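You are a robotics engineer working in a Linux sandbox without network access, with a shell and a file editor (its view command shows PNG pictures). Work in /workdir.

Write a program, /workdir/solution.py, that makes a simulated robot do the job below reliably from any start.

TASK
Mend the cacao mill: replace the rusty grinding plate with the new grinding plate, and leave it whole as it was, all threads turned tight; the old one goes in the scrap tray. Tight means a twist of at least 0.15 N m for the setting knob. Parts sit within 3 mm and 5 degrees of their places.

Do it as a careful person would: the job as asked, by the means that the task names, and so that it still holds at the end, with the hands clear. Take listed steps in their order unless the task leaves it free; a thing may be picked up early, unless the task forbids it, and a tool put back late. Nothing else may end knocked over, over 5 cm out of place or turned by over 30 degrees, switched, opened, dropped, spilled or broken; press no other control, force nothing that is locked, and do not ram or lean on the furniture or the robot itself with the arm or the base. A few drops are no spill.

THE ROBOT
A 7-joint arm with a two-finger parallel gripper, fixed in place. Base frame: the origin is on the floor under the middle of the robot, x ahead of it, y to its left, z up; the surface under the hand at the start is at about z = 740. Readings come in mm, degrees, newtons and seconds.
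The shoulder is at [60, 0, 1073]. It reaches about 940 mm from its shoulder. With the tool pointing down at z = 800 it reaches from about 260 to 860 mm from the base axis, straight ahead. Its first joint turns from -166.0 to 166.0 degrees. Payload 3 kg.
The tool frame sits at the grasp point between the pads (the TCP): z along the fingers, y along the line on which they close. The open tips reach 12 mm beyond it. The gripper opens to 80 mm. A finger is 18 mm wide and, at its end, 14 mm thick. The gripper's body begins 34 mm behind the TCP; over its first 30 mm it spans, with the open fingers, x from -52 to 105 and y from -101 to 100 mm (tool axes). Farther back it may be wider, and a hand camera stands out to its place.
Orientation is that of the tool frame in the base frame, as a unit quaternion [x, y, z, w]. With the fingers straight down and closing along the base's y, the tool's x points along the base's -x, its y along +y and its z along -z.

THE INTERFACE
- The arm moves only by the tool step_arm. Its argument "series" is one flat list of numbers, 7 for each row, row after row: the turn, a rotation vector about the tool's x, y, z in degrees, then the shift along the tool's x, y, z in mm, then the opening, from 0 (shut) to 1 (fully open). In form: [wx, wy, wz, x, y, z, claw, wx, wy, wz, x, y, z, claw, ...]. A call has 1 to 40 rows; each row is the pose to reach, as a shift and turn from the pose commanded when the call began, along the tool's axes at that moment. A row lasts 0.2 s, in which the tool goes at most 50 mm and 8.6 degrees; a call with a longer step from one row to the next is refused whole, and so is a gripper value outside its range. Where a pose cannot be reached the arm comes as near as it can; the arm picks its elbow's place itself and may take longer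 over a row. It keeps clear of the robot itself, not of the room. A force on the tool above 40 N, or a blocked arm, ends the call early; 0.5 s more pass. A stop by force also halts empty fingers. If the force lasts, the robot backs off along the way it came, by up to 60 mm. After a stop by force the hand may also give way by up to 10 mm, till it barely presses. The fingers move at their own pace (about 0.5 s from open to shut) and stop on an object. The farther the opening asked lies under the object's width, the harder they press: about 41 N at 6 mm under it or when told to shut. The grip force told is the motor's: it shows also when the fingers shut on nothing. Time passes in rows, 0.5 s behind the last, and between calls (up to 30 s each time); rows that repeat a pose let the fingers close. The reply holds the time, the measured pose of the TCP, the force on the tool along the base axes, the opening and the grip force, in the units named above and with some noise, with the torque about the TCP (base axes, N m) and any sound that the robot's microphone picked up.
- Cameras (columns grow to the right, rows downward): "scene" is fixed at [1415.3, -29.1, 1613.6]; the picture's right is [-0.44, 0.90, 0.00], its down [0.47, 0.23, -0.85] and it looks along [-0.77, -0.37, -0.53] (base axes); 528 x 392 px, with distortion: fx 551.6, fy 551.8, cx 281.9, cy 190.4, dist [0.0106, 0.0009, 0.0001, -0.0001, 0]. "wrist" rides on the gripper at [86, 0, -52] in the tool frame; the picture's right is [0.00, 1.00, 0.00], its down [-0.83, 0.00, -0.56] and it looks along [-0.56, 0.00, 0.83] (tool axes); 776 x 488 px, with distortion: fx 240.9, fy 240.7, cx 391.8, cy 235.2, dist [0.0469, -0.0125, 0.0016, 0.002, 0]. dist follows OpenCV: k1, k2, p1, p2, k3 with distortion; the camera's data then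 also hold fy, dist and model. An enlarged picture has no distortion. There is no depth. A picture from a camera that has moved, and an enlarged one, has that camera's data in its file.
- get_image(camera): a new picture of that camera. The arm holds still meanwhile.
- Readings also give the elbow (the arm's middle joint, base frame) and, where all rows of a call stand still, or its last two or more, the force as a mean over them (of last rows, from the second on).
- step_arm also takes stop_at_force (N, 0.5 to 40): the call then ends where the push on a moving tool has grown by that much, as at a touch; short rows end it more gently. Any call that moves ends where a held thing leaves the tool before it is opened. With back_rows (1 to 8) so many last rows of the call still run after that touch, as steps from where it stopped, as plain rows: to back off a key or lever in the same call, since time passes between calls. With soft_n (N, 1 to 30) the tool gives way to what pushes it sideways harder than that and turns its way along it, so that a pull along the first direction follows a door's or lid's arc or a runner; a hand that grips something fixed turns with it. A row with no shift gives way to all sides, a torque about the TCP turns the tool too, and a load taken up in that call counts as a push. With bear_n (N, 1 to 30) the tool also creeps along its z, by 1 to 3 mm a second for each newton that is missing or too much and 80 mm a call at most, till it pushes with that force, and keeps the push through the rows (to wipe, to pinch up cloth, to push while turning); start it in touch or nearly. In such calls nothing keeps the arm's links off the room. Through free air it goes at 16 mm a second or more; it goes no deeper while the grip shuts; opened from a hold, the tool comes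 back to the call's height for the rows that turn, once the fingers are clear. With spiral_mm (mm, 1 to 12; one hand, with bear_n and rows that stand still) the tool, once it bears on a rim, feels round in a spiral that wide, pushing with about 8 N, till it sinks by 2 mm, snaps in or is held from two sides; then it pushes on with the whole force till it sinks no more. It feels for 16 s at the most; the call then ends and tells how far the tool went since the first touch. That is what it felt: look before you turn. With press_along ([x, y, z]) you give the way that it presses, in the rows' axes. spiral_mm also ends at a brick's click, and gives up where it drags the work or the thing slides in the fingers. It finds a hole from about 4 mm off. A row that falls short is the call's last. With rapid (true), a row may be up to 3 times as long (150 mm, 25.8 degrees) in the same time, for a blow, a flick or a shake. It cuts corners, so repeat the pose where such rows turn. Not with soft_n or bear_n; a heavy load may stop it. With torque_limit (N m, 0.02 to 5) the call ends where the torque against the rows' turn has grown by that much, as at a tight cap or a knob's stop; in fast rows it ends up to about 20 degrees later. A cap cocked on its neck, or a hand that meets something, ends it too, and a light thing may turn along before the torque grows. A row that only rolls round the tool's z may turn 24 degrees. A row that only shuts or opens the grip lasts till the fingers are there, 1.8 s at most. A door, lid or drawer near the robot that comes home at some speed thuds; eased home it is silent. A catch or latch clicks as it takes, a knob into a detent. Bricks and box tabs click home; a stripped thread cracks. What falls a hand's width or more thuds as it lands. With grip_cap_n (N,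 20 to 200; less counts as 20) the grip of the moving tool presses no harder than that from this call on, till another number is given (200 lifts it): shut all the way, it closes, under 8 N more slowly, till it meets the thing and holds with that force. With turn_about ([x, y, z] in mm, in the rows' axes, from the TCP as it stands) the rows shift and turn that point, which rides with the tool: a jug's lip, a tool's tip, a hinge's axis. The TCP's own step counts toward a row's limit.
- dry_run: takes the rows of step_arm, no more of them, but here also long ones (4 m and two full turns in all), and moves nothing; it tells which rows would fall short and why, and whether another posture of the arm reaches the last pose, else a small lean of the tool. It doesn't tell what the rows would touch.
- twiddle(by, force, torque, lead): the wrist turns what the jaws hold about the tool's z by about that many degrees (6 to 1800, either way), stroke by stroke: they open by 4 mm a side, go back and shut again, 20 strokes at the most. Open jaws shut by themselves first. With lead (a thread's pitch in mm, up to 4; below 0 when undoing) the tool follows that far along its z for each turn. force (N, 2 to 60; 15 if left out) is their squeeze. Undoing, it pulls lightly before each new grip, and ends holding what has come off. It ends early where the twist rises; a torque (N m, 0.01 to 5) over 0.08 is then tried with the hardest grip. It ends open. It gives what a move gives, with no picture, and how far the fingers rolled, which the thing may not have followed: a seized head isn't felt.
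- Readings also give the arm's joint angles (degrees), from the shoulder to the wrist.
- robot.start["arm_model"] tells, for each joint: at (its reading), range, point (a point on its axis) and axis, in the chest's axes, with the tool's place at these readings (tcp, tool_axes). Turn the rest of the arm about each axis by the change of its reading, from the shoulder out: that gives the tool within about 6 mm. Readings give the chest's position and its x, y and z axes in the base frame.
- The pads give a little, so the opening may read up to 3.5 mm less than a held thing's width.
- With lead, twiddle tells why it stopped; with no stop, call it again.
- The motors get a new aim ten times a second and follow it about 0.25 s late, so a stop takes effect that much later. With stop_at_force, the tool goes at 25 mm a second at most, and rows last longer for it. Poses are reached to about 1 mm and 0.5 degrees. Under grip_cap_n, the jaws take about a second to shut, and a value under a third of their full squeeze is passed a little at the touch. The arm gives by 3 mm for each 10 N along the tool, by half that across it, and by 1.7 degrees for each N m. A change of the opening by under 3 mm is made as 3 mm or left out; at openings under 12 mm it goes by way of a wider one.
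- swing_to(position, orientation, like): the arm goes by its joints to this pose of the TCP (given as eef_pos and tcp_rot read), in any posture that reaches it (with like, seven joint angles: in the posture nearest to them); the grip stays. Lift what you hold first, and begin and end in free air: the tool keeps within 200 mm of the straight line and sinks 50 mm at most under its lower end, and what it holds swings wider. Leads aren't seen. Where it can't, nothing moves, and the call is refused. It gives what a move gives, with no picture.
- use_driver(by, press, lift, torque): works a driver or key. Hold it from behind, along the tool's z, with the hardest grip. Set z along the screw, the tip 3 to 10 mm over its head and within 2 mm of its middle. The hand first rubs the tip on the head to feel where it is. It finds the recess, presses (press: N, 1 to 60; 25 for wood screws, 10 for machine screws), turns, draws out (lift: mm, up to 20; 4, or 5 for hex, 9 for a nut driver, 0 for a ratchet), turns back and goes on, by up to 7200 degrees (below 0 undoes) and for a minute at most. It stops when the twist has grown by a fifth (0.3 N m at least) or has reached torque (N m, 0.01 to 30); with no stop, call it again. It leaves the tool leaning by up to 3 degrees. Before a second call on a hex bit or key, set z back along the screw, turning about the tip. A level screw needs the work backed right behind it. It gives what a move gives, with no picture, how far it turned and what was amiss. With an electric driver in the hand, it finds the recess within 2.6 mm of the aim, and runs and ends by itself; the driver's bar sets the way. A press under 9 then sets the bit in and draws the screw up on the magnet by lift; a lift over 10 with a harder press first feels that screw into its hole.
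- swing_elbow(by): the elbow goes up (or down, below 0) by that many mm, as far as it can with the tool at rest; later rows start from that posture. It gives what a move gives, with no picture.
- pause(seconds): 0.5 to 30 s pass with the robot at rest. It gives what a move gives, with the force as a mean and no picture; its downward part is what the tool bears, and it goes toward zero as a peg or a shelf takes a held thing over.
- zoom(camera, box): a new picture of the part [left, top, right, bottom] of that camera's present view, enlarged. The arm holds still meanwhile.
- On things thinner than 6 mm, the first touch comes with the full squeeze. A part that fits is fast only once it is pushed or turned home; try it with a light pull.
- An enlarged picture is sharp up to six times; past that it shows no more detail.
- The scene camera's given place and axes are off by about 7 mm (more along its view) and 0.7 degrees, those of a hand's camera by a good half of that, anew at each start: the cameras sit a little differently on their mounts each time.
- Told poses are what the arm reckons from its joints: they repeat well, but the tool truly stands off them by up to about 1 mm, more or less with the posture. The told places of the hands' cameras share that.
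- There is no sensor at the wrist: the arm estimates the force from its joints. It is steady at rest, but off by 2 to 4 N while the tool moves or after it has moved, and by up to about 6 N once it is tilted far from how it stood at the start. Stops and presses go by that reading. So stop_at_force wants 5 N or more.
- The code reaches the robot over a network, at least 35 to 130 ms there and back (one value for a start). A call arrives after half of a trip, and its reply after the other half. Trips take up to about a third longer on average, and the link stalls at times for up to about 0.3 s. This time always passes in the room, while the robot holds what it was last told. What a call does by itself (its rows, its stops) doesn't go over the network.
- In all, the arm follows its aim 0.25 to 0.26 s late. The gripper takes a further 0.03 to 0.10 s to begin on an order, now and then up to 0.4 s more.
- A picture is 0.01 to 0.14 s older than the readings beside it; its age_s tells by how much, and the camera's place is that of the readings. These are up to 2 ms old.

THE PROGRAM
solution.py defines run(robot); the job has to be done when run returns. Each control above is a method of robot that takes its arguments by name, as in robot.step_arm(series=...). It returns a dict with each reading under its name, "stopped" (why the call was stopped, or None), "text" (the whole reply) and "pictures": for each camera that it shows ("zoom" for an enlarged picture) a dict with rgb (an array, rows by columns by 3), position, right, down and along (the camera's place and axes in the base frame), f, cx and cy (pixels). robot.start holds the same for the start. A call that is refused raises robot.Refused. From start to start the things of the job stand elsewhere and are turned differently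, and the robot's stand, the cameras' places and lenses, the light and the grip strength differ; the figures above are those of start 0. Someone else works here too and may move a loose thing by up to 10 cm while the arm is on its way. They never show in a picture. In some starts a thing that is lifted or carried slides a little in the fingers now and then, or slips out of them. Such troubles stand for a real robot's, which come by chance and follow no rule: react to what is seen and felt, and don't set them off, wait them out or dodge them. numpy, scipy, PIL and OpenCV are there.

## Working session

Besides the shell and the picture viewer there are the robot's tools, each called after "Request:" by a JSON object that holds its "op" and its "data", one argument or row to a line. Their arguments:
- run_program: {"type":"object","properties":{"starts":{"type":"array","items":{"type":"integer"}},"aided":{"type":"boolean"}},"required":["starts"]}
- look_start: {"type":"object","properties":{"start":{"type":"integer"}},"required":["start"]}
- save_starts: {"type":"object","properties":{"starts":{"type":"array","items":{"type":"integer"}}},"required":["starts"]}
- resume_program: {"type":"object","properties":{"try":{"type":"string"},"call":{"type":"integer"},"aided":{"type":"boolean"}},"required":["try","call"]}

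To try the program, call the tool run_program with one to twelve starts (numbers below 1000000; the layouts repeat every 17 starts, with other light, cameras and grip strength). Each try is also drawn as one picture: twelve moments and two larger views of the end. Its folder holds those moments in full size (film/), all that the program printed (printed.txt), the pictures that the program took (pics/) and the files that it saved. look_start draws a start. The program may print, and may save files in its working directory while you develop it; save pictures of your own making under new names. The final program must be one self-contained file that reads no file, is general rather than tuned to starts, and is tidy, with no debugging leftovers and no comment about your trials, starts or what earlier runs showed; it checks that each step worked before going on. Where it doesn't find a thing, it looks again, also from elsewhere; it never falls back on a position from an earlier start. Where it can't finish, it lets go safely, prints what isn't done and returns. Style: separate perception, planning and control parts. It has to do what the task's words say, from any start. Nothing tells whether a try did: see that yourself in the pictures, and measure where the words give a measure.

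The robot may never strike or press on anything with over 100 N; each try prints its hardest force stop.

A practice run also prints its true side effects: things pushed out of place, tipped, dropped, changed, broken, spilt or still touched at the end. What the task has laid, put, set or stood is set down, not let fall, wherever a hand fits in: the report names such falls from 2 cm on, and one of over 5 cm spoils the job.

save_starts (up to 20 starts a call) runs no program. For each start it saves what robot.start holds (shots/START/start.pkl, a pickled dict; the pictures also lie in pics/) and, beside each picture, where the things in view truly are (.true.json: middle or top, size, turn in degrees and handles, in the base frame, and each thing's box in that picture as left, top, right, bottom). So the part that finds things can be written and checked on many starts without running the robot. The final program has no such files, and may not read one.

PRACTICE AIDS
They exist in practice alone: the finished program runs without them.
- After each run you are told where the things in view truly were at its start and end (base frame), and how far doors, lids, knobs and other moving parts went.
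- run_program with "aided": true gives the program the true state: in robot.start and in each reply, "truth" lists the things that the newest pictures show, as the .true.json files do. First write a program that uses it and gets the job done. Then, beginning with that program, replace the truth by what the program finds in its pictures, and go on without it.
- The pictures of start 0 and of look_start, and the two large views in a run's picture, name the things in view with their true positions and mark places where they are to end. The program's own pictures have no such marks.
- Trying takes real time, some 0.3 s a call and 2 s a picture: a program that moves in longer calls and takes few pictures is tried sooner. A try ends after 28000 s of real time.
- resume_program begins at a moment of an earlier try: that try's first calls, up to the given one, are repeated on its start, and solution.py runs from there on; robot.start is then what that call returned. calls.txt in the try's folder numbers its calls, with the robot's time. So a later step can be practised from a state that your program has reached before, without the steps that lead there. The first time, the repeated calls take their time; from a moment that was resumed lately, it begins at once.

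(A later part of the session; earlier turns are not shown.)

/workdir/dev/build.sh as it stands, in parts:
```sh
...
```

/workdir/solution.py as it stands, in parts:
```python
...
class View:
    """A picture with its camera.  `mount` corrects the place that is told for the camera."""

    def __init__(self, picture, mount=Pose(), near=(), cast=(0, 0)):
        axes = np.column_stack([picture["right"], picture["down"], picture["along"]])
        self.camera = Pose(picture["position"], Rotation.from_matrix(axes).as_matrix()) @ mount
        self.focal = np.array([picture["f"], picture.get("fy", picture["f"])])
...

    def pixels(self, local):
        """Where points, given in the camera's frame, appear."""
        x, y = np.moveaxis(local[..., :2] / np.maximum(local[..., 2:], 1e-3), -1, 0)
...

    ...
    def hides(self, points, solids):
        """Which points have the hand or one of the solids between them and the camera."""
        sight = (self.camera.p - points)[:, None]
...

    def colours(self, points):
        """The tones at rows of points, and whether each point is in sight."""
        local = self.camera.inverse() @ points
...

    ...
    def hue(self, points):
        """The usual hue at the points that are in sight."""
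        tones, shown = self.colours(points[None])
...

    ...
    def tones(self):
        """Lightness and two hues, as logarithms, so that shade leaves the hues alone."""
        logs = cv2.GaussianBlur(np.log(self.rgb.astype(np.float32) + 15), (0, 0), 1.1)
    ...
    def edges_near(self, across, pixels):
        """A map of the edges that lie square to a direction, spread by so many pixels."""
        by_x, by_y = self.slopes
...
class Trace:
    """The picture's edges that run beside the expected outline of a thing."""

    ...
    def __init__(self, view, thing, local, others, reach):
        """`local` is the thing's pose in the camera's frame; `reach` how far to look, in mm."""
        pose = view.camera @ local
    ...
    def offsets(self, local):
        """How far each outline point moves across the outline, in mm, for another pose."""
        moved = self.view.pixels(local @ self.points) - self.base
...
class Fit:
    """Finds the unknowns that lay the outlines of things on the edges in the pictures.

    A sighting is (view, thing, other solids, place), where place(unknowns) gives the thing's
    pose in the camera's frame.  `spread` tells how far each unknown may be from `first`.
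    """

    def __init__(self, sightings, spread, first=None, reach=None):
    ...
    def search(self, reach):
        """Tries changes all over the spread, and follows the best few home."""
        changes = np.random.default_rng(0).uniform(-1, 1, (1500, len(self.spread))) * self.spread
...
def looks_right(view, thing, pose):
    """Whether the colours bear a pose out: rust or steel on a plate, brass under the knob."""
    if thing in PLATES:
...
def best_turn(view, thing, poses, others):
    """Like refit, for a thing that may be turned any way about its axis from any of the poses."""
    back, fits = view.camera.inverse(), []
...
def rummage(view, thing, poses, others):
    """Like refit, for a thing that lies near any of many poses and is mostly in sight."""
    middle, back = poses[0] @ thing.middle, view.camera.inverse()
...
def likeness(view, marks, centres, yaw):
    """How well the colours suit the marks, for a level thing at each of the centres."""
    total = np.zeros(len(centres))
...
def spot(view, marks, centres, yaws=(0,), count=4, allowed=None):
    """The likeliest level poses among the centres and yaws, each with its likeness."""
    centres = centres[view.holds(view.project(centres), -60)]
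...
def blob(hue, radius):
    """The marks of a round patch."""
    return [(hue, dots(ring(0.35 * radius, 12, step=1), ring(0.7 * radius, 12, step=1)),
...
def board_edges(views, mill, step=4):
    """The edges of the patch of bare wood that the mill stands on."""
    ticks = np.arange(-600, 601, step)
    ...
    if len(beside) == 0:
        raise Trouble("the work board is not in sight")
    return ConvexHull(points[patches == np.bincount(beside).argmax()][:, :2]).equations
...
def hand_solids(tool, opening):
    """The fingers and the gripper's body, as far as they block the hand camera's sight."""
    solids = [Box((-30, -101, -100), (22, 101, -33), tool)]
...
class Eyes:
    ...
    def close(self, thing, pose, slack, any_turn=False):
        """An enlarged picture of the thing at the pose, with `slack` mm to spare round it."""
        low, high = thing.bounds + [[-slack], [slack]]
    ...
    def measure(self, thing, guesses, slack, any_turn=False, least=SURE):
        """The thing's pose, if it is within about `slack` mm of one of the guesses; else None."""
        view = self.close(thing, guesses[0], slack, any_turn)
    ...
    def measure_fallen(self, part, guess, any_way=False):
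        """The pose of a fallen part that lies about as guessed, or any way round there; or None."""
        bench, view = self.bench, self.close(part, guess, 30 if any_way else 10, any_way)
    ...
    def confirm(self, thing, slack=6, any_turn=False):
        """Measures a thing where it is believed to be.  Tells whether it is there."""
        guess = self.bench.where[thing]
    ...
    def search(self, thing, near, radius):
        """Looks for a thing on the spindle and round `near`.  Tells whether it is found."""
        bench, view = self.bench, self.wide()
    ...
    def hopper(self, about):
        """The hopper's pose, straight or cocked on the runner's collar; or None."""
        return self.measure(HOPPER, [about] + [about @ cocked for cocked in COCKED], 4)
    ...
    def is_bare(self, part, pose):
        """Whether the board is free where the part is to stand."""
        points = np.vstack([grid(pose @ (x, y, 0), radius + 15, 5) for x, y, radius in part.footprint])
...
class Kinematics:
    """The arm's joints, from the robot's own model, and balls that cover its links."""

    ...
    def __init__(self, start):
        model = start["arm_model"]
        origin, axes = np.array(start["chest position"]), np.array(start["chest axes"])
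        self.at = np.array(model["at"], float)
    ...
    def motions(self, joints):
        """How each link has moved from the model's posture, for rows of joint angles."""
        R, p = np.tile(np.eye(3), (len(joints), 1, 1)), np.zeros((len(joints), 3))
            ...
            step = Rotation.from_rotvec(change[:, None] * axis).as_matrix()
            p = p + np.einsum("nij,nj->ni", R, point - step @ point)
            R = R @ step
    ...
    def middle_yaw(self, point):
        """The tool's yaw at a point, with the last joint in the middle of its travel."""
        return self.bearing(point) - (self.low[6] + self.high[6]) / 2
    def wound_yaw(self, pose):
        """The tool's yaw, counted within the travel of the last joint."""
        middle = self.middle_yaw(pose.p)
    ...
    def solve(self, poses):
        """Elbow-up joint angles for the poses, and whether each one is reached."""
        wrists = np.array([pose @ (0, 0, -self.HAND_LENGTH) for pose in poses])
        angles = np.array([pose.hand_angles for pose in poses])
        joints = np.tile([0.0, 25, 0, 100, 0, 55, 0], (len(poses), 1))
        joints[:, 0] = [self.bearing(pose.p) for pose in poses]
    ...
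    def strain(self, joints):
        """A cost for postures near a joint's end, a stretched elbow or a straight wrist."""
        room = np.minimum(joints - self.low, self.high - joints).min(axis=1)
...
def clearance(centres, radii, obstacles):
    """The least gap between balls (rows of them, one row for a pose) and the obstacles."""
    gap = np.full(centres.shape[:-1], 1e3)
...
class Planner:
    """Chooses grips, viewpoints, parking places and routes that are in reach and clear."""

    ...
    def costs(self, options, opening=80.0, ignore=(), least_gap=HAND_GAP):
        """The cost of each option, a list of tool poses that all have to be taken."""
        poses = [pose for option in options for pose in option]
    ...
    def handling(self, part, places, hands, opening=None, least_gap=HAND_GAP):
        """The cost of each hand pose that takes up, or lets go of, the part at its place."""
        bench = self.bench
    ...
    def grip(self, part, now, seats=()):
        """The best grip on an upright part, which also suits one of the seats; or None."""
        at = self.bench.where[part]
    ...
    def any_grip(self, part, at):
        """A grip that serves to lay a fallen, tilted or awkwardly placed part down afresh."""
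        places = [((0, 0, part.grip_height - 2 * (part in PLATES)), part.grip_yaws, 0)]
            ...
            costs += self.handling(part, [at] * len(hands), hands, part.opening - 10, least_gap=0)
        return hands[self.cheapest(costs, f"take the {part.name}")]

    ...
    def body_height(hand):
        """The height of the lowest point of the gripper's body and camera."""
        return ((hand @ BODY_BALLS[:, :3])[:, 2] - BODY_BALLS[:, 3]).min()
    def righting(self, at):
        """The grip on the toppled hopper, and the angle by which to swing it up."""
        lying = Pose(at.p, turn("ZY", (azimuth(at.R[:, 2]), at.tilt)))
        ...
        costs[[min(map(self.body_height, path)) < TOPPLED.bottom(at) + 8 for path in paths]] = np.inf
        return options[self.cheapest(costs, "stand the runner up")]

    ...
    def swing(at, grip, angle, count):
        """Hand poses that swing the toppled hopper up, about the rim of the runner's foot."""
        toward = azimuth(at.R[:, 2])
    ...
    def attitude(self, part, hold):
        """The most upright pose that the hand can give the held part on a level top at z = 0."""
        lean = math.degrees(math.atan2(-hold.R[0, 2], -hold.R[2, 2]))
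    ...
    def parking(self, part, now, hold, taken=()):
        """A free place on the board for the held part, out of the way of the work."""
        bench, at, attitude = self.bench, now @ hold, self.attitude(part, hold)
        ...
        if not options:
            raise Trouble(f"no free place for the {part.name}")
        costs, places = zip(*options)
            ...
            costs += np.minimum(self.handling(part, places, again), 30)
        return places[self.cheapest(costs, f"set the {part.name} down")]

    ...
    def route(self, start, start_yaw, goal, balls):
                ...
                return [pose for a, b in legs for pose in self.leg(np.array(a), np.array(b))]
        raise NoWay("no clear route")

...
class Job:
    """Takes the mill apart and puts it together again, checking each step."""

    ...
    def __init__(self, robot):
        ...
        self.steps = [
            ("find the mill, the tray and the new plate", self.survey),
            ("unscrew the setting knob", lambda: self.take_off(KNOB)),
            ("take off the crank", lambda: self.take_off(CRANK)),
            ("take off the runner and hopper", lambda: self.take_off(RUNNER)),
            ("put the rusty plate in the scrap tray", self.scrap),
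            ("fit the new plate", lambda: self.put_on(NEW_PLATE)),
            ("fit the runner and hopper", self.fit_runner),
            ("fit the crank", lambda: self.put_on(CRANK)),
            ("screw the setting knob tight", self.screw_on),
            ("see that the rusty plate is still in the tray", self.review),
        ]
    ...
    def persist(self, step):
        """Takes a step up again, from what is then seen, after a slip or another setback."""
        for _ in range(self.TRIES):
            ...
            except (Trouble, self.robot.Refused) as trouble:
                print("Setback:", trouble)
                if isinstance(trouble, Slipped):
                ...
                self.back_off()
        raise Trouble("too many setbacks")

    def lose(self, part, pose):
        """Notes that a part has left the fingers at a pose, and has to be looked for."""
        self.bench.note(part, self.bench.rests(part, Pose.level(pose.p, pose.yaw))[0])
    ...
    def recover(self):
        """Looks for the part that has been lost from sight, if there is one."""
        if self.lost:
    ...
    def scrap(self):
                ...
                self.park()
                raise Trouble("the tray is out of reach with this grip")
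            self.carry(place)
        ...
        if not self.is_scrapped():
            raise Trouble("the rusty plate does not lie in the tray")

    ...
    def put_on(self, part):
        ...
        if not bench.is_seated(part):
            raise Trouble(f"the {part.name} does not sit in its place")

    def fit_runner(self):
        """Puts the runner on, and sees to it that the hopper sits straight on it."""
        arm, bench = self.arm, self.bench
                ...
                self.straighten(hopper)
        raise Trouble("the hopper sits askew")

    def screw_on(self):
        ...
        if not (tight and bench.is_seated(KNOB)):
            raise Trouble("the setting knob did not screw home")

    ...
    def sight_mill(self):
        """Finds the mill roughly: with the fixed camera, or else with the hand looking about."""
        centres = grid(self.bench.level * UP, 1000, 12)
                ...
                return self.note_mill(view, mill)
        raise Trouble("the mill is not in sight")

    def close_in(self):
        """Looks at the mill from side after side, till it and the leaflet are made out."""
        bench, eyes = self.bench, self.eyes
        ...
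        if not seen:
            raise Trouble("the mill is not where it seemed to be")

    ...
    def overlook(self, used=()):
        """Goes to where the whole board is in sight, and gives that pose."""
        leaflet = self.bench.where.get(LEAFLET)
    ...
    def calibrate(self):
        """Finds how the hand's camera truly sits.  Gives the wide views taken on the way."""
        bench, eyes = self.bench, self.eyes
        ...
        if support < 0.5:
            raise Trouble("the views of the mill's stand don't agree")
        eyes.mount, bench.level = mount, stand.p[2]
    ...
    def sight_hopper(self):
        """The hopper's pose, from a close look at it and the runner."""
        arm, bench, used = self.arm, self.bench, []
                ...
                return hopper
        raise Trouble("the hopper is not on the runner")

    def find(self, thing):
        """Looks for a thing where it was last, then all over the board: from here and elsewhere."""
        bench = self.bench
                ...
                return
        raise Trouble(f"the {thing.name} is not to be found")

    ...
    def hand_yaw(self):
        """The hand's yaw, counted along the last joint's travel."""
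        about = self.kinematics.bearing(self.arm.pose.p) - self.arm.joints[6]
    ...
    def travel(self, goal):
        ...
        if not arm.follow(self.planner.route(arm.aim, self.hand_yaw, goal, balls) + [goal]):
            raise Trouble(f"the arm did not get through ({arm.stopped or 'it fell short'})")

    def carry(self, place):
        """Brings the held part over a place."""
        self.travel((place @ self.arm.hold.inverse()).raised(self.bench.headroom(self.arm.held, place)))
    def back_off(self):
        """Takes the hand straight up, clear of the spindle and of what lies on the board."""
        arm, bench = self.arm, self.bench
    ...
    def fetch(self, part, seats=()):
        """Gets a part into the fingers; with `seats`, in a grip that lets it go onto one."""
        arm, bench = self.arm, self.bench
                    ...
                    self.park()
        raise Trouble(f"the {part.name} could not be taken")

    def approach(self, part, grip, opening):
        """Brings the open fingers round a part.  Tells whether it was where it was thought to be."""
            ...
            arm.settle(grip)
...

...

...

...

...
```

```bash
cd /workdir && for d in runs/02[3-9]_* runs/03*_* runs/04[0-3]_*; do echo $d $(tail -1 $d/printed.txt | cut -c1-200); done; cat dev/tfall.py | head -40; grep -n "^def \|^import\|^from" dev/*.py | grep -i "load\|restore\|state" | head
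```

```text
runs/026_start115 radius 99 [('mill runner', [175, -19, 20], 105), ('copper hopper', [181, -23, 28], 90)]
runs/027_start115 radius 87 [('mill runner', [-94, 132, 31], 81), ('copper hopper', [-94, 135, 42], 77)]
runs/028_start115 radius 48 [('mill runner', [-62, 61, 36], 113), ('copper hopper', [-76, 67, 40], 95)]
runs/029_start115 radius 71 [('mill runner', [-54, 144, 20], 105), ('copper hopper', [-53, 151, 28], 90)]
runs/030_start115 radius 61 [('mill runner', [-35, -56, 63], 6), ('copper hopper', [-45, -60, 64], 16)]
runs/031_start115 radius 96 [('mill runner', [-164, -41, 32], 80), ('copper hopper', [-170, -42, 44], 67)]
runs/032_start115 radius 32 [('mill runner', array([-7., 74., 36.]), 94), ('copper hopper', array([-4., 98., 31.]), 100)]
runs/033_start115 radius 71 [('mill runner', array([ -45., -190., 8.]), 105), ('copper hopper', array([ -51., -194., 16.]), 90)]
runs/034_start115 radius 66 [('mill runner', array([ -5., -144., 14.]), 116), ('copper hopper', array([ -6., -152., 19.]), 95)]
runs/035_start115 radius 26 [('setting knob', array([ 73., 158., 12.]), 180)]
runs/036_start115 radius 61 [('setting knob', array([40., 47., 38.]), 0)]
runs/037_start115 radius 62 [('setting knob', array([ -9., 134., 13.]), 90)]
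runs/038_start115 radius 34 [('setting knob', array([-101., -20., 13.]), 90)]
runs/039_start115 radius 46 [('mill crank', array([-174., -40., 16.]), 128)]
runs/040_start115 radius 83 [('mill crank', array([-122., -10., 29.]), 7)]
runs/041_start115 radius 52 [('mill crank', array([-88., 120., 14.]), 90)]
runs/042_start115 radius 63 [('mill crank', array([ -98., -174., 2.]), 90)]
runs/043_start115 radius 53 [('rusty grinding plate', array([48., 24., 34.]), 13)]
from tr import *
import time
from multiprocessing import Pool
BY[LEAFLET.name]=LEAFLET
CASES={'035':KNOB,'036':KNOB,'037':KNOB,'038':KNOB,'039':CRANK,'040':CRANK,'041':CRANK,'042':CRANK,'043':OLD_PLATE,'045':OLD_PLATE}
ALL=dict(CASES,**{'0%d'%k:TOPPLED for k in range(26,35)})
TN[TOPPLED]='copper hopper'; TC[TOPPLED]=TC[HOPPER]
def one(a):
    r,k=a; th=ALL[r]; L=rlog(r); e=L[k]; w=L[k-1]; t=e['truth'][TN[th]]; c=np.array(t['centre'],float); b=ebench(e); others=b.obstacles()
    v=eview(w); G=[]
    for bl in th.blobs or RUNNER.blobs:
        G.append([(g,s) for g,s in spot(v,blob(*bl),grid(np.r_[b.where[STAND].p[:2],b.level],260,5),count=12) if not v.hides(g.p[None]+15*UP,others)[0]][:4])
    g=min((g for gs in G for g,_ in gs),key=lambda g:apart(g.p,c)+30*b.on_spindle(g))
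    up=None
    if th is not TOPPLED:
        ey=Eyes.__new__(Eyes); ey.bench=b; ey.close=lambda *a,**k: eview(e); ey.accept=lambda v,t,p,s,l:(round(s,2))
        gs=[x for x,_ in spot(v,th.marks,grid(np.r_[c[:2],b.level],60,5),range(0,360,10) if th is CRANK else (0,))][:1]
        up=[ey.measure(th,b.rests(th,x),12,any_turn=True) for x in gs]
    v=eview(e); t0=time.time()
    p,s=rummage(v,th,b.tumbles(th,g.p),others)
    if th is TOPPLED: up=round(rummage(v,RUNNER,b.tumbles(RUNNER,g.p),others)[1],2)
    ds=[[round(apart(g.p,c)) for g,s in gs] for gs in G]
    return f"{r} #{k} {th.name[:7]} up {up} spots {ds} err {(p@TC[th]-c).round()} tilt {p.tilt:.0f}/{t['tilt']} sup {s:.2f} {time.time()-t0:.0f}s", draw(v,th,v.camera.inverse()@p,others)
if __name__=='__main__':
    with Pool(2) as P: res=P.map(one,[(r,k) for r in (sys.argv[1:] or CASES) for k in (2,4,6)],1)
    print('\n'.join(r[0] for r in res)); sheet([r[1] for r in res],[r[0][:7] for r in res],'/tmp/a.png',3 if len(res)<13 else 6,500 if len(res)<13 else 300)
dev/hook.py:72:def _restore(s, robot):
dev/logs.py:2:def load(f):
dev/ov.py:2:def load(f):
dev/pv.py:4:from logs import load,sheet
dev/tr.py:27:def rlog(r): return load(glob.glob(f'/workdir/runs/{r}*')[0] if not r.startswith('/') else r)
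dev/tr.py:28:def eview(e,load=True):
```

```bash
cd /workdir && cp -r dev/src dev/src_054 && cat > dev/src/00_head.py <<'E'
"""Mend the cacao mill: swap the rusty grinding plate for the new one.

The mill is a stack on a fixed spindle: plate, runner (which carries the hopper), crank and
setting knob.  The upper parts are taken off and parked on the work board, the plates are
exchanged with the hand leaning so that the spindle passes between the gripper and its camera,
and the stack is rebuilt.  Each part is looked at before it is gripped, in the fingers, and after
it is let go.  After a setback the step is taken up again from what is then seen.

The file holds, in this order: geometry, the shapes of the things, perception, planning, control
and the job.  Lengths are in mm, angles in degrees, forces in N and twists in N m.
"""
import contextlib
import functools
import itertools
import math
from dataclasses import dataclass, replace

import cv2
import numpy as np
from scipy.spatial import ConvexHull
from scipy.spatial.transform import Rotation


class Trouble(Exception):
    """A step could not be done."""


class NoWay(Trouble):
    """No motion that is in reach and clear was found."""


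class Slipped(Trouble):
    """The held part has left the fingers."""

    def __init__(self, part, pose):
        super().__init__(f"the {part.name} slipped out of the fingers")
        self.part, self.pose = part, pose


# =================================================================================================
# Geometry
# =================================================================================================

UP = np.array([0.0, 0.0, 1.0])


def turn(axes, degrees):
    return Rotation.from_euler(axes, degrees, degrees=True).as_matrix()


def wrap(angle, period=360.0):
    """The angle nearest to zero that differs from this one by whole periods."""
    return (angle + period / 2) % period - period / 2


def heading(yaw):
    return np.array([math.cos(math.radians(yaw)), math.sin(math.radians(yaw)), 0.0])


def azimuth(vector):
    return math.degrees(math.atan2(vector[1], vector[0]))


def tipped(toward, degrees):
    """The turn that tips an upright thing toward a heading."""
    return Rotation.from_rotvec(degrees * heading(toward + 90), degrees=True).as_matrix()


def unit(vectors):
    return vectors / np.maximum(np.linalg.norm(vectors, axis=-1, keepdims=True), 1e-9)


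def apart(a, b):
    """Level distance between two points."""
    return float(np.hypot(a[0] - b[0], a[1] - b[1]))


def grid(centre, radius, step):
    """Points on a level disc."""
    ticks = np.arange(-radius, radius + 1, step)
    points = np.array([(x, y, 0) for x in ticks for y in ticks], float)
    return centre + points[np.hypot(points[:, 0], points[:, 1]) <= radius]


class Pose:
    """A rigid frame: origin p, axes in the columns of R.  `@` applies it to poses or points."""

    def __init__(self, p=(0, 0, 0), R=None):
        self.p = np.array(p, float)
        self.R = np.eye(3) if R is None else np.array(R, float)

    @classmethod
    def level(cls, p, yaw):
        return cls(p, turn("z", yaw))

    @classmethod
    def hand(cls, p, yaw, lean=0.0, roll=0.0):
        """A tool pose, fingers down.  The camera faces `yaw`; a negative lean raises it."""
        return cls(p, turn("ZYX", [yaw, -lean, roll]) @ turn("y", 180))

    @classmethod
    def of_tool(cls, readings):
        return cls(readings["eef_pos"], Rotation.from_quat(readings["tcp_rot"]).as_matrix())

    def __matmul__(self, other):
        if isinstance(other, Pose):
            return Pose(self.p + self.R @ other.p, self.R @ other.R)
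        return np.asarray(other, float) @ self.R.T + self.p

    def inverse(self):
        return Pose(-self.R.T @ self.p, self.R.T)

    def shifted(self, by):
        return Pose(self.p + by, self.R)

    def raised(self, by):
        return Pose(self.p + by * UP, self.R)

    def nudged(self, change):
        """Shifted by (x, y, z) and turned by a rotation vector, both in its own axes."""
        return self @ Pose(change[:3], Rotation.from_rotvec(change[3:], degrees=True).as_matrix())

    def spun(self, by):
        """Turned about its own z."""
        return self.nudged((0, 0, 0, 0, 0, by))

    def toward(self, other, share):
        """The pose that lies a share of the way to another."""
        twist = Rotation.from_matrix(self.R.T @ other.R).as_rotvec()
        return Pose(self.p + share * (other.p - self.p),
                    self.R @ Rotation.from_rotvec(share * twist).as_matrix())

    def distance_to(self, other):
        return float(np.linalg.norm(other.p - self.p))

    def angle_to(self, other):
        return math.degrees(Rotation.from_matrix(self.R.T @ other.R).magnitude())

    def is_near(self, other, distance, angle):
        """Whether another pose is within a level distance and an angle of this one."""
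        return apart(self.p, other.p) < distance and self.angle_to(other) < angle

    @property
    def yaw(self):
        return azimuth(self.R[:, 0])

    @property
    def tilt(self):
        return math.degrees(math.acos(np.clip(self.R[2, 2], -1, 1)))

    @property
    def hand_angles(self):
        """Yaw, lean and roll of a tool pose."""
        x, y, z = self.R.T
        return np.degrees([math.atan2(-x[1], -x[0]), math.atan2(-x[2], math.hypot(x[0], x[1])),
                           math.atan2(y[2], -z[2])])


class Box:
    """A box, grown by `rounding` on every side."""

    def __init__(self, low, high, pose=Pose(), rounding=0.0):
        self.low, self.high = np.array(low, float), np.array(high, float)
        self.pose, self.rounding = pose, rounding

    def placed(self, pose):
        return Box(self.low, self.high, pose @ self.pose, self.rounding)

    def corners(self):
        return self.pose @ list(itertools.product(*zip(self.low, self.high)))

    def distance(self, points):
        local = (points - self.pose.p) @ self.pose.R
        out = np.maximum(self.low - local, local - self.high)
        outside = np.linalg.norm(np.maximum(out, 0), axis=-1)
        return outside + np.minimum(out.max(axis=-1), 0) - self.rounding


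class Drum:
    """A cylinder about its frame's z, hollow where it has a bore."""

    def __init__(self, radius, bottom, top, bore=0.0, pose=Pose()):
        self.radius, self.bottom, self.top, self.bore, self.pose = radius, bottom, top, bore, pose

    def placed(self, pose):
        return Drum(self.radius, self.bottom, self.top, self.bore, pose @ self.pose)

    def corners(self):
        return self.pose @ dots(ring(self.radius, self.bottom), ring(self.radius, self.top))

    def distance(self, points):
        local = (points - self.pose.p) @ self.pose.R
        r, z = np.hypot(local[..., 0], local[..., 1]), local[..., 2]
        side = np.maximum(r - self.radius, self.bore - r) if self.bore else r - self.radius
        end = np.maximum(z - self.top, self.bottom - z)
        outside = np.hypot(np.maximum(side, 0), np.maximum(end, 0))
        return outside + np.minimum(np.maximum(side, end), 0)


# An edge is an array with a row of (point, tangent, radius) for every `step` mm.  With a radius
# it stands for a round bar, whose outline depends on where it is seen from.

def line(a, b, radius=0.0, step=1.5):
    a, b = np.array(a, float), np.array(b, float)
    count = max(2, round(np.linalg.norm(b - a) / step))
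    shares = (np.arange(count)[:, None] + 0.5) / count
    return np.hstack([a + shares * (b - a), np.tile([*unit(b - a), radius], (count, 1))])


def loop(corners, radius=0.0, step=1.5):
    return np.vstack([line(corners[k - 1], corners[k], radius, step) for k in range(len(corners))])


def square(half, z, radius=0.0, step=1.5):
    corners = [(half, half, z), (-half, half, z), (-half, -half, z), (half, -half, z)]
    return loop(corners, radius, step)


def ring(radius, z, step=2.0):
    angles = np.linspace(0, 2 * math.pi, round(2 * math.pi * radius / step), endpoint=False)
    cos, sin, zero = np.cos(angles), np.sin(angles), 0 * angles
    return np.column_stack([radius * cos, radius * sin, zero + z, -sin, cos, zero, zero])


def sides(radius, bottom, top, x=0.0, step=1.5):
    """The flanks of an upright cylinder."""
    return line((x, 0, bottom), (x, 0, top), radius, step)


def uprights(half, bottom, top, radius):
    """The four upright edges of a square post."""
    return np.vstack([line((x, y, bottom), (x, y, top), radius)
                      for x in (-half, half) for y in (-half, half)])


def dots(*edges, count=24):
    """A few points, spread evenly along the edges."""
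    points = np.vstack(edges)[:, :3]
    return points[np.linspace(0, len(points), count, endpoint=False).astype(int)]


E
cat > dev/src/10_things.py <<'E'
# =================================================================================================
# The things of the job.  Each has its origin under its axis, and z up as it sits on the mill.
# =================================================================================================

CAMERA_AT = np.array([86.0, 0.0, -52.0])    # in the tool frame
FULL_OPENING = 80.0
TABLE_Z, BOARD_THICKNESS, TRAY_FLOOR, STAND_DECK = 740.0, 12.0, 4.0, 11.0
SPINDLE_TOP, KNOB_THREAD, THREAD_PITCH = 156.0, 7.5, 1.25
UPRIGHT = 8.0       # the most that a part may tilt and still count as standing
ANY_YAW = tuple(range(0, 360, 15))

# Hues: the logarithms of red and of blue over green.  DARK has that of lightness before them.
WOOD, GREEN, YELLOW, GREY = (0.17, -0.3), (-0.45, -0.25), (0.1, -0.9), (0.0, 0.03)
RED, RUST, COPPER, BRASS = (0.9, 0.05), (0.5, -0.2), (0.65, -0.5), (0.25, -0.7)
DARK = (2.7, 0.2, 0.0)


@dataclass(eq=False)
class Thing:
    """The shape and the looks of a thing, and how it is handled."""

    name: str
    solids: list
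    edges: list                 # its outline in pictures
    marks: list                 # (hue, points that have it, points that don't)
    symmetry: float = 90.0      # the turn about z that leaves it the same; 0 for any
    seat: float = 0.0           # height of its origin on the mill, over the board
    grip_height: float = 0.0
    width: float = 0.0          # between the fingers
    grip_yaws: tuple = ()
    leans: tuple = (0,)         # of the hand that takes it; the first is the best
    handles: tuple = ()         # other places at which it can be taken, from any side
    balls: tuple = ()           # (x, y, z, radius) of balls that cover it
    footprint: tuple = ()       # (x, y, radius) of discs that cover what it stands on
    tumbles: tuple = ((), ())   # the pitches and the rolls at which it may lie after a fall
    blobs: tuple = ()           # (hue, radius) of the patches that it shows however it lies

    def outline(self, eye):
        """Points and tangents of the edges; round bars show theirs where the sight grazes them."""
        rows = np.vstack(self.edges)
        rows = np.vstack([rows, rows[rows[:, 6] > 0] * [1, 1, 1, 1, 1, 1, -1]])
        points, tangents, radii = rows[:, :3], rows[:, 3:6], rows[:, 6:]
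        aside = np.cross(tangents, eye - points)
        sine = np.clip(radii / (np.linalg.norm(aside, axis=1, keepdims=True) + 1e-6), -1, 1)
        toward = np.cross(unit(aside), tangents)
        return points + radii * (unit(aside) * np.sqrt(1 - sine ** 2) + toward * sine), tangents

    def placed(self, pose):
        return [solid.placed(pose) for solid in self.solids]

    def bottom(self, pose):
        """The height of its lowest point."""
        return (pose @ self.corners)[:, 2].min()

    @functools.cached_property
    def corners(self):
        return np.vstack([solid.corners() for solid in self.solids])

    @property
    def bounds(self):
        """The lowest and the highest corner of a box round it."""
        return np.array([self.corners.min(axis=0), self.corners.max(axis=0)])

    @property
    def middle(self):
        return self.bounds.mean(axis=0)

    @property
    def opening(self):
        """How wide the fingers come at it."""
        return min(FULL_OPENING, self.width + 24)


def plate(name, hue, height):
    return Thing(
        name,
        solids=[Drum(27.9, 0, height - 0.1)],
        edges=[ring(27.9, 0), ring(27.9, height), sides(27.9, 1, 14), square(9.45, height, step=1)],
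        marks=[(hue, dots(ring(18, height), ring(24, height)), dots(ring(42, 6)))],
        seat=46, grip_height=17, width=55.4, grip_yaws=ANY_YAW, leans=(-42,),
        balls=((17, 0, 8, 13), (-17, 0, 8, 13), (0, 17, 8, 13), (0, -17, 8, 13)),
        footprint=((0, 0, 28),), tumbles=(range(0, 76, 15), (0,)), blobs=((hue, 26),))


def leaflet_frame(half, low, high):
    """The edges of a rectangle on the leaflet's leaning face."""
    corners = [(-half, 0, low), (half, 0, low), (half, 0, high), (-half, 0, high)]
    return loop(LEAFLET_FACE @ corners, step=6)


LEAFLET_FACE = Pose(R=turn("x", 28))
LEAFLET = Thing(
    "leaflet",
    solids=[Box((-209, -12, 1), (209, -0.5, 299), LEAFLET_FACE),
            Box((-209, -200, 0), (209, -70, 130))],
    edges=[leaflet_frame(210, 0, 300)],
    marks=[(GREY, dots(leaflet_frame(200, 10, 290), leaflet_frame(185, 20, 150), count=80),
            dots(leaflet_frame(228, -18, 318), count=40))],
    symmetry=360)

TRAY = Thing(
    "scrap tray",
    solids=[Box((57.2, -58, 0), (59.8, 58, 19.8), Pose(R=turn("z", side)))
            for side in range(0, 360, 90)],
    edges=[square(60, 20, step=3), square(57, 20, step=3), square(59, 0, step=3)],
    marks=[(YELLOW, dots(square(52, 8), square(30, 4), count=48), dots(square(76, 8), count=32))])

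STAND = Thing(
    "mill's stand",
    solids=[Box((-70.4, -70.4, 4.2), (70.4, 70.4, 7.1), rounding=4.2),
            Drum(63.5, 0, 24.9, bore=60.3), Drum(24, 0, 46), Drum(3.8, 0, 155.3)],
    edges=[square(70.4, 4.2, 4.2, step=4), square(70.4, 7.1, 4.2, step=4),
           ring(63.5, 24.9, step=4), ring(60.3, 24.9, step=4),
           sides(4, 66, 140, step=3), ring(3, SPINDLE_TOP, step=1)],
    marks=[(GREEN, dots(square(66, 10), ring(50, 11), count=48), dots(square(90, 3), count=32))])

KNOB = Thing(
    "setting knob",
    solids=[Drum(13.9, 11.4, 22), Drum(12.9, 11.4, 23.9), Drum(12.7, 0, 2.85), Drum(8, 0, 11.4)],
    edges=[ring(14.2, 11.4, step=1.2), ring(13, 24, step=1.2), sides(14.6, 12.4, 21, step=1),
           ring(13, 0, step=1.2), ring(12.7, 2.85, step=1.2)],
    marks=[(RED, dots(ring(5, 20), ring(9, 18)), dots(ring(28, 16)))],
    symmetry=0, seat=141, grip_height=21, width=28.3, grip_yaws=ANY_YAW,
    balls=((0, 0, 12, 17),), footprint=((0, 0, 15),),
    tumbles=(range(0, 181, 15), (0,)), blobs=((RED, 13), (BRASS, 13)))

CRANK = Thing(
    "crank",
    solids=[Box((-14.55, -14.55, 0.4), (14.55, 14.55, 14.8), rounding=0.4),
            Box((15, -7.9, 0), (87, 7.9, 5.1)), Drum(11.4, 8, 45, pose=Pose((82.1, 0, 0)))],
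    edges=[square(14.55, 0.4, 0.4), square(14.55, 14.8, 0.4), square(8.66, 15.2),
           uprights(14.55, 1, 15, 0.4), sides(11.5, 16, 38, x=82.1),
           *(line((16, y, z), (84, y, z), step=2.5) for y in (-7.9, 7.9) for z in (0, 5.1))],
    marks=[(GREY, dots(square(12, 14), *(line((18, y, 5), (64, y, 5)) for y in (-3, 3)), count=32),
            dots(line((-20, -27, 5), (64, -20, 5)), line((-20, 27, 5), (64, 20, 5))))],
    symmetry=360, seat=125, grip_height=14, width=29.4, grip_yaws=(0, 180),
    handles=((82.1, 0, 30),),
    balls=((0, 0, 12, 20), (30, 0, 5, 10), (55, 0, 5, 10), (81, 0, 10, 15), (81, 0, 35, 15)),
    footprint=((0, 0, 21), (42, 0, 14), (81, 0, 14)),
    tumbles=((-25, -8, 8, 25), range(-135, 136, 15)), blobs=((GREY, 14),))

# The runner is carried by its square end, with the hopper riding loose on its collar.
RUNNER = Thing(
    "runner",
    solids=[Drum(27.9, 0, 15.2), Drum(21, 16, 42), Drum(26, 36, 48, bore=20),
            Drum(29.2, 47, 55.8, bore=26.75), Drum(12, 0, 61.3),
            Box((-7, -7, 60), (7, 7, 73.8), rounding=1)],
    edges=[ring(27.9, 0), ring(27.9, 15.2), sides(27.9, 0, 15.2), ring(12.05, 61.3),
           square(7, 73.8, 1, step=1), ring(5, 74.8, step=1.2), uprights(7, 64, 74, 1)],
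    marks=[(DARK, dots(ring(23, 56), ring(16, 56)), dots(ring(42, 56)))],
    seat=62, grip_height=77.5, width=15.7, grip_yaws=(0, 90, 180, 270), leans=(0, 10, -10, 18, -18),
    balls=tuple((x, y, z, 16) for x, y in ((16, 0), (-16, 0), (0, 16), (0, -16)) for z in (14, 42)),
    footprint=((0, 0, 30),), tumbles=(range(0, 41, 10), (0,)), blobs=((COPPER, 22),))

HOPPER = Thing(
    "hopper",
    solids=RUNNER.solids, edges=[ring(29.5, 55.85), ring(26.75, 55.85)], marks=RUNNER.marks,
    symmetry=0, grip_height=54, width=59, grip_yaws=ANY_YAW)
COCKED = [Pose(3 * heading(yaw) + 3 * UP, tipped(yaw, 9.5)) for yaw in range(0, 360, 45)]

TOPPLED = Thing(
    "toppled hopper",
    solids=[Drum(22.6, 16, 44), Drum(25.5, 34, 44), Drum(29.2, 43, 55.8), Drum(22, 0, 12),
            Drum(10, 0, 66)],
    edges=[*HOPPER.edges, ring(23, 16), sides(23, 17, 26, step=1), sides(29.5, 44, 56, step=1),
           *(sides(23 + 0.38 * (z - 26), z - 1, z + 1) for z in range(27, 44, 2))],
    marks=[], symmetry=0, tumbles=(range(50, 131, 10), (0,)))

OLD_PLATE = plate("rusty plate", RUST, 15.4)
NEW_PLATE = plate("new plate", GREY, 14.85)
PLATES = (OLD_PLATE, NEW_PLATE)


class Bench:
    """Where the things are believed to be."""

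    HOVER = 45.0

    def __init__(self):
        self.where = {}
        self.level = TABLE_Z + BOARD_THICKNESS      # the top of the work board
        self.board = None           # rows of (outward direction, offset) for the board's edges
        self.crank_turn = 0.0       # how the crank is to stand against the stand
        self.fallen = set()         # the parts that may be lying anyhow

    def note(self, thing, pose):
        """Takes a new sighting in; the stand carries its parts along."""
        if thing is STAND and STAND in self.where:
            motion = pose @ self.where[STAND].inverse()
            self.where.update({part: motion @ self.where[part] for part in self.mill})
        self.where[thing] = pose
        if self.on_spindle(pose):
            self.fallen.discard(thing)

    def take(self, part):
        """Notes that a part has gone into the fingers."""
        del self.where[part]
        self.fallen.discard(part)

    @property
    def mill(self):
        """The stand and the parts that are on it."""
        return [thing for thing, pose in self.where.items() if self.on_spindle(pose)]

    @property
    def table(self):
        return Box((-2e3, -2e3, 0), (2e3, 2e3, self.level))

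    def obstacles(self, ignore=()):
        return [solid for thing, pose in self.where.items() if thing not in ignore
                for solid in thing.placed(pose)]

    def margins(self, points):
        """How far inside each of the board's edges the points lie."""
        return -(points[..., :2] @ self.board[:, :2].T + self.board[:, 2])

    def on_spindle(self, pose):
        return apart(pose.p, self.where[STAND].p) < 10

    def covers(self, thing, point, half):
        """Whether a point lies over a square about a thing's axis."""
        return thing in self.where and np.abs(self.where[thing].inverse() @ point)[:2].max() < half

    def floor(self, point):
        """The height of the top that lies under a point."""
        if self.covers(TRAY, point, 45):
            return self.level + TRAY_FLOOR
        if self.covers(STAND, point, 72):
            return self.level + STAND_DECK
        return self.level - BOARD_THICKNESS if self.margins(point).min() < 0 else self.level

    def seats(self, part):
        """The poses in which a part sits right on the mill."""
        stand = self.where[STAND]
        yaw = stand.yaw + self.crank_turn
        if part is CRANK and RUNNER in self.where:
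            yaw += wrap(self.where[RUNNER].yaw - yaw, 90)
        yaws = [yaw] if part in (CRANK, RUNNER) else stand.yaw + np.arange(0, 360, 90)
        return [Pose.level(stand.p + part.seat * UP, yaw) for yaw in yaws]

    def is_seated(self, part):
        pose = self.where.get(part)
        if pose is None or pose.tilt >= UPRIGHT or not self.on_spindle(pose):
            return False
        return any(abs(pose.p[2] - seat.p[2]) < 2.5
                   and (not part.symmetry or abs(wrap(pose.yaw - seat.yaw)) < 4)
                   for seat in self.seats(part))

    def lies_in_tray(self, part):
        pose = self.where.get(part)
        return pose is not None and pose.tilt < UPRIGHT and self.covers(TRAY, pose.p, 45)

    def is_toppled(self, part):
        """Whether it is the runner, lying on its side.  Its pose is then that of its hopper."""
        return part is RUNNER and self.where[part].tilt > 45

    def headroom(self, part, pose):
        """How far a part at this pose has to rise before it may move sideways."""
        if self.on_spindle(pose):
            return max(self.HOVER, self.level + SPINDLE_TOP + 12 - pose.p[2])
        return max(self.HOVER, part.bounds[1, 2] - part.grip_height + 25)

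    def rests(self, thing, guess):
        """The poses in which a thing that shows about at `guess` can be standing."""
        def level(z):
            return Pose.level((*guess.p[:2], z), guess.yaw)

        if thing is STAND:
            return [guess]
        if self.on_spindle(guess):
            return [level(self.level + thing.seat + rise) for rise in (0, 7, 14, 21)]
        if thing is not TRAY and self.floor(guess.p) > self.level:
            return [level(self.floor(guess.p))]

        # On the board, beside it, or leaning on its edge.
        margins, radius = self.margins(guess.p), thing.bounds[1, 1]
        inside, outward = margins.min(), self.board[margins.argmin()]
        table, poses = self.level - BOARD_THICKNESS, []
        if inside > -10:
            poses.append(level(self.level))
        if inside < 10 - radius:
            poses.append(level(table))
        if -radius - 10 < inside < 10 and radius > 20:
            sine = BOARD_THICKNESS / (radius + np.clip(-inside, 0, radius))
            tilt = tipped(azimuth(outward), math.degrees(math.asin(sine)))
            poses.append(Pose(level(table + radius * sine).p, tilt @ guess.R))
        return poses

    def tumbles(self, thing, point):
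        """The poses in which a fallen thing can lie or lean, with its middle over a point."""
        floor, poses = self.floor(point), []
        for angles in itertools.product(range(0, 360, 10), *thing.tumbles):
            R = turn("ZYX", angles)
            pose = Pose(point - R @ thing.middle, R)
            poses.append(pose.raised(floor - thing.bottom(pose)))
        return poses


E
```

```text
(no output)
```

```bash
cd /workdir && cat > dev/src/20_perception.py <<'E'
# =================================================================================================
# Perception: things are spotted by their colours, and measured by laying their outlines on the
# edges in an enlarged picture.  A fit's `support` is the share of the outline that is borne out.
# =================================================================================================

class View:
    """A picture with its camera.  `mount` corrects the place that is told for the camera."""

    def __init__(self, picture, mount=Pose(), near=(), cast=(0, 0)):
        axes = np.column_stack([picture["right"], picture["down"], picture["along"]])
        self.camera = Pose(picture["position"], Rotation.from_matrix(axes).as_matrix()) @ mount
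        self.focal = np.array([picture["f"], picture.get("fy", picture["f"])])
        self.centre = np.array([picture["cx"], picture["cy"]])
        self.distortion = np.array(picture.get("dist", np.zeros(5)), float)
        self.rgb = picture["rgb"]
        self.size = np.array(self.rgb.shape[1::-1])
        self.near = list(near)      # solids of the hand that are in the way
        self.cast = cast            # the camera's tint, to be taken off the hues

    def pixels(self, local):
        """Where points, given in the camera's frame, appear."""
        x, y = np.moveaxis(local[..., :2] / np.maximum(local[..., 2:], 1e-3), -1, 0)
        k1, k2, p1, p2, _ = self.distortion
        r2 = np.minimum(x * x + y * y, 4.0)
        bulge = 1 + k1 * r2 + k2 * r2 * r2
        bent = [x * bulge + 2 * p1 * x * y + p2 * (r2 + 2 * x * x),
                y * bulge + 2 * p2 * x * y + p1 * (r2 + 2 * y * y)]
        return np.stack(bent, axis=-1) * self.focal + self.centre

    def project(self, points):
        return self.pixels(self.camera.inverse() @ points)

    def holds(self, pixels, border=2):
        return ((pixels > border) & (pixels < self.size - 1 - border)).all(axis=-1)

    def hides(self, points, solids):
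        """Which points have the hand or one of the solids between them and the camera."""
        sight = (self.camera.p - points)[:, None]
        by_point = points[:, None] + np.linspace(0, 14.5, 60)[:, None] ** 2 * unit(sight)
        by_camera = self.camera.p - np.linspace(0, 0.5, 25)[:, None] * sight
        hidden = np.zeros(len(points), bool)
        for solid in (*solids, *self.near):
            hidden[~hidden] = solid.distance(by_point[~hidden]).min(axis=1) < -0.05
        for solid in self.near:
            hidden[~hidden] = solid.distance(by_camera[~hidden]).min(axis=1) < 1.0
        return hidden

    def colours(self, points):
        """The tones at rows of points, and whether each point is in sight."""
        local = self.camera.inverse() @ points
        pixels = self.pixels(local)
        shown = self.holds(pixels) & (local[..., 2] > 25)
        shown &= self.sample(self.hand_mask, pixels) == 0
        return self.sample(self.tones, pixels) - np.float32([0, *self.cast]), shown

    def share_seen(self, points, solids=()):
        _, shown = self.colours(points[None])
        return (shown[0] & ~self.hides(points, solids)).mean()

    def hue(self, points):
        """The usual hue at the points that are in sight."""
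        tones, shown = self.colours(points[None])
        return np.median((tones[shown] if shown.any() else tones[0])[:, 1:], axis=0)

    def shows_wood(self, points, tolerance):
        """For rows of points: whether each one shows bare wood, and whether it is in sight."""
        tones, shown = self.colours(points)
        return shown & (np.linalg.norm(tones[..., 1:] - WOOD, axis=-1) < tolerance), shown

    @staticmethod
    def sample(image, pixels):
        pixels = pixels.astype(np.float32)
        return cv2.remap(image, pixels[..., 0], pixels[..., 1], cv2.INTER_LINEAR,
                         borderMode=cv2.BORDER_REPLICATE)

    @functools.cached_property
    def hand_mask(self):
        mask = np.zeros(self.rgb.shape[:2], np.uint8)
        for solid in self.near:
            local = self.camera.inverse() @ solid.corners()
            pixels = local[:, :2] / np.maximum(local[:, 2:], 3) * self.focal + self.centre
            cv2.fillConvexPoly(mask, cv2.convexHull(pixels.round().astype(np.int32)), 1)
        return mask

    @functools.cached_property
    def tones(self):
        """Lightness and two hues, as logarithms, so that shade leaves the hues alone."""
        logs = cv2.GaussianBlur(np.log(self.rgb.astype(np.float32) + 15), (0, 0), 1.1)
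        return logs @ np.float32([[1 / 3, 1, 0], [1 / 3, -1, -1], [1 / 3, 0, 1]])

    @functools.cached_property
    def slopes(self):
        """How the tones change along the picture's x and y."""
        weighted = self.tones * np.float32([1.0, 1.8, 1.5])
        return [cv2.Sobel(weighted, -1, *order, scale=1 / 8) for order in ((1, 0), (0, 1))]

    def edges_near(self, across, pixels):
        """A map of the edges that lie square to a direction, spread by so many pixels."""
        by_x, by_y = self.slopes
        cos, sin, _ = np.float32(heading(across))
        rise = np.linalg.norm(by_x * cos + by_y * sin, axis=-1)
        along = np.linalg.norm(by_y * cos - by_x * sin, axis=-1)
        strength = np.maximum(rise - 1.5 * along - 0.008, 0)
        strength = cv2.GaussianBlur(strength / (strength + 0.02), (0, 0), 1.0)
        strength = cv2.dilate(strength, np.ones((round(1.5 * pixels),) * 2))
        return cv2.GaussianBlur(strength, (0, 0), pixels / 2)


class Trace:
    """The picture's edges that run beside the expected outline of a thing."""

    PEAKS = 5       # the edges that are kept for each point of the outline

    def __init__(self, view, thing, local, others, reach):
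        """`local` is the thing's pose in the camera's frame; `reach` how far to look, in mm."""
        pose = view.camera @ local
        points, tangents = thing.outline(local.inverse().p)
        seen = view.holds(view.pixels(local @ points)) & ((local @ points)[:, 2] > 25)
        seen[seen] = ~view.hides(pose @ points[seen], [*thing.placed(pose), *others])
        self.view, self.points, tangents = view, points[seen], tangents[seen]
        self.base = view.pixels(local @ self.points)
        along = unit(view.pixels(local @ (self.points + 0.1 * tangents)) - self.base)
        self.normals = along[:, ::-1] * [1, -1]
        self.scale = view.focal[0] / (local @ self.points)[:, 2]     # pixels for a mm
        self.peaks = self.strengths = np.zeros((0, self.PEAKS))
        if reach and seen.any():
            self.find_peaks(along, reach)

    def find_peaks(self, along, reach):
        half = math.ceil(reach * self.scale.max()) + 5
        steps = np.arange(-half, half + 1.0)
        across = self.base[:, None] + steps[:, None] * self.normals[:, None]
        by_x, by_y = (sum(self.view.sample(slope, across + side * along[:, None])
                          for side in (-2, 0, 2)) / 3 for slope in self.view.slopes)
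        rise, skew = (np.linalg.norm(by_x * way[:, None, :1] + by_y * way[:, None, 1:], axis=-1)
                      for way in (self.normals, along))
        sharp = rise - cv2.morphologyEx(rise, cv2.MORPH_OPEN, np.ones((1, 11), np.uint8))
        left, middle, right = rise[:, :-2], rise[:, 1:-1], rise[:, 2:]
        is_peak = (middle > left) & (middle >= right)
        strength = np.maximum(sharp - skew - 0.004, 0)[:, 1:-1] * is_peak
        place = steps[1:-1] + 0.5 * (right - left) / np.maximum(2 * middle - left - right, 1e-6)
        strongest = np.argsort(-strength, axis=1)[:, :self.PEAKS]
        strength = np.take_along_axis(strength, strongest, axis=1)
        self.peaks = np.take_along_axis(place, strongest, axis=1) / self.scale[:, None]
        self.strengths = strength / (strength + 0.02)

    def offsets(self, local):
        """How far each outline point moves across the outline, in mm, for another pose."""
        moved = self.view.pixels(local @ self.points) - self.base
        return (moved * self.normals).sum(axis=1) / self.scale


class Fit:
    """Finds the unknowns that lay the outlines of things on the edges in the pictures.

    A sighting is (view, thing, other solids, place), where place(unknowns) gives the thing's
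    pose in the camera's frame.  `spread` tells how large each unknown may be.  With `reach`, the
    edges are first searched that far from the outline.
    """

    def __init__(self, sightings, spread, first=None, reach=None):
        self.sightings, self.spread = sightings, np.maximum(spread, 0.01)
        self.unknowns = np.zeros(len(spread)) if first is None else np.array(first, float)
        self.support = 0.0
        if reach and self.trace(reach):
            self.search(reach)
        for width in (0.9, 0.4):
            if self.trace(4 * width + 1):
                change, self.support = self.refine(np.zeros(len(spread)), (1.5 * width, width))
                self.unknowns = self.unknowns + change

    def trace(self, reach):
        """Gathers the edges near the outlines as they lie now.  Tells whether there are enough."""
        traces, slopes = [], []
        for view, thing, others, place in self.sightings:
            trace = Trace(view, thing, place(self.unknowns), others, reach)
            traces.append(trace)
            slopes.append(np.column_stack([trace.offsets(place(self.unknowns + step)) / 0.05
                                           for step in 0.05 * np.eye(len(self.spread))]))
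        self.slopes = np.vstack(slopes)
        self.peaks = np.vstack([trace.peaks for trace in traces])
        self.strengths = np.vstack([trace.strengths for trace in traces])
        self.pixel = np.concatenate([1 / trace.scale for trace in traces])[:, None]
        return len(self.peaks) >= 20

    def agreement(self, changes, width):
        """For each change, outline point and peak: how well the peak agrees, and its miss."""
        miss = self.peaks - (changes @ self.slopes.T)[..., None]
        variance = width ** 2 + 0.5 * self.pixel ** 2
        return self.strengths * np.exp(-0.5 * miss ** 2 / variance), miss

    def search(self, reach):
        """Tries changes all over the spread, and follows the best few home."""
        changes = np.random.default_rng(0).uniform(-1, 1, (1500, len(self.spread))) * self.spread
        changes[:300] *= np.linspace(0, 1, 300)[:, None]
        width = max(0.6, reach / 10)
        scores = np.concatenate([self.agreement(part, width)[0].max(axis=2).mean(axis=1)
                                 for part in np.split(changes, 15)])
        change, _ = best(self.refine(changes[k], (width, 0.7 * width, 0.5))
                         for k in np.argsort(-scores)[:12])
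        self.unknowns = self.unknowns + change

    def refine(self, change, widths):
        """Improves a change by robust least squares.  Gives it with its support."""
        prior = np.diag(1 / self.spread ** 2)
        for width in np.repeat(widths, 4):
            agreement, miss = self.agreement(change, width)
            shares = agreement ** 2
            pull = (shares * miss).sum(axis=1) / (shares.sum(axis=1) + 1e-12)
            variance = width ** 2 + self.pixel[:, 0] ** 2
            weighted = self.slopes.T * agreement.max(axis=1) * 0.3 / variance
            change = change + np.linalg.solve(weighted @ self.slopes + prior,
                                              weighted @ pull - prior @ (self.unknowns + change))
        return change, float(self.agreement(change, 0.45)[0].max(axis=1).mean())


def best(findings):
    """Of (finding, score) pairs, the one that scores highest."""
    return max(findings, key=lambda finding: finding[1], default=(None, 0.0))


def fit_pose(view, thing, pose, spread, others, reach=None):
    back = view.camera.inverse()
    return Fit([(view, thing, others, lambda x: back @ pose.nudged(x))], spread, reach=reach)


def refit(view, thing, pose, spread, others=(), reach=None):
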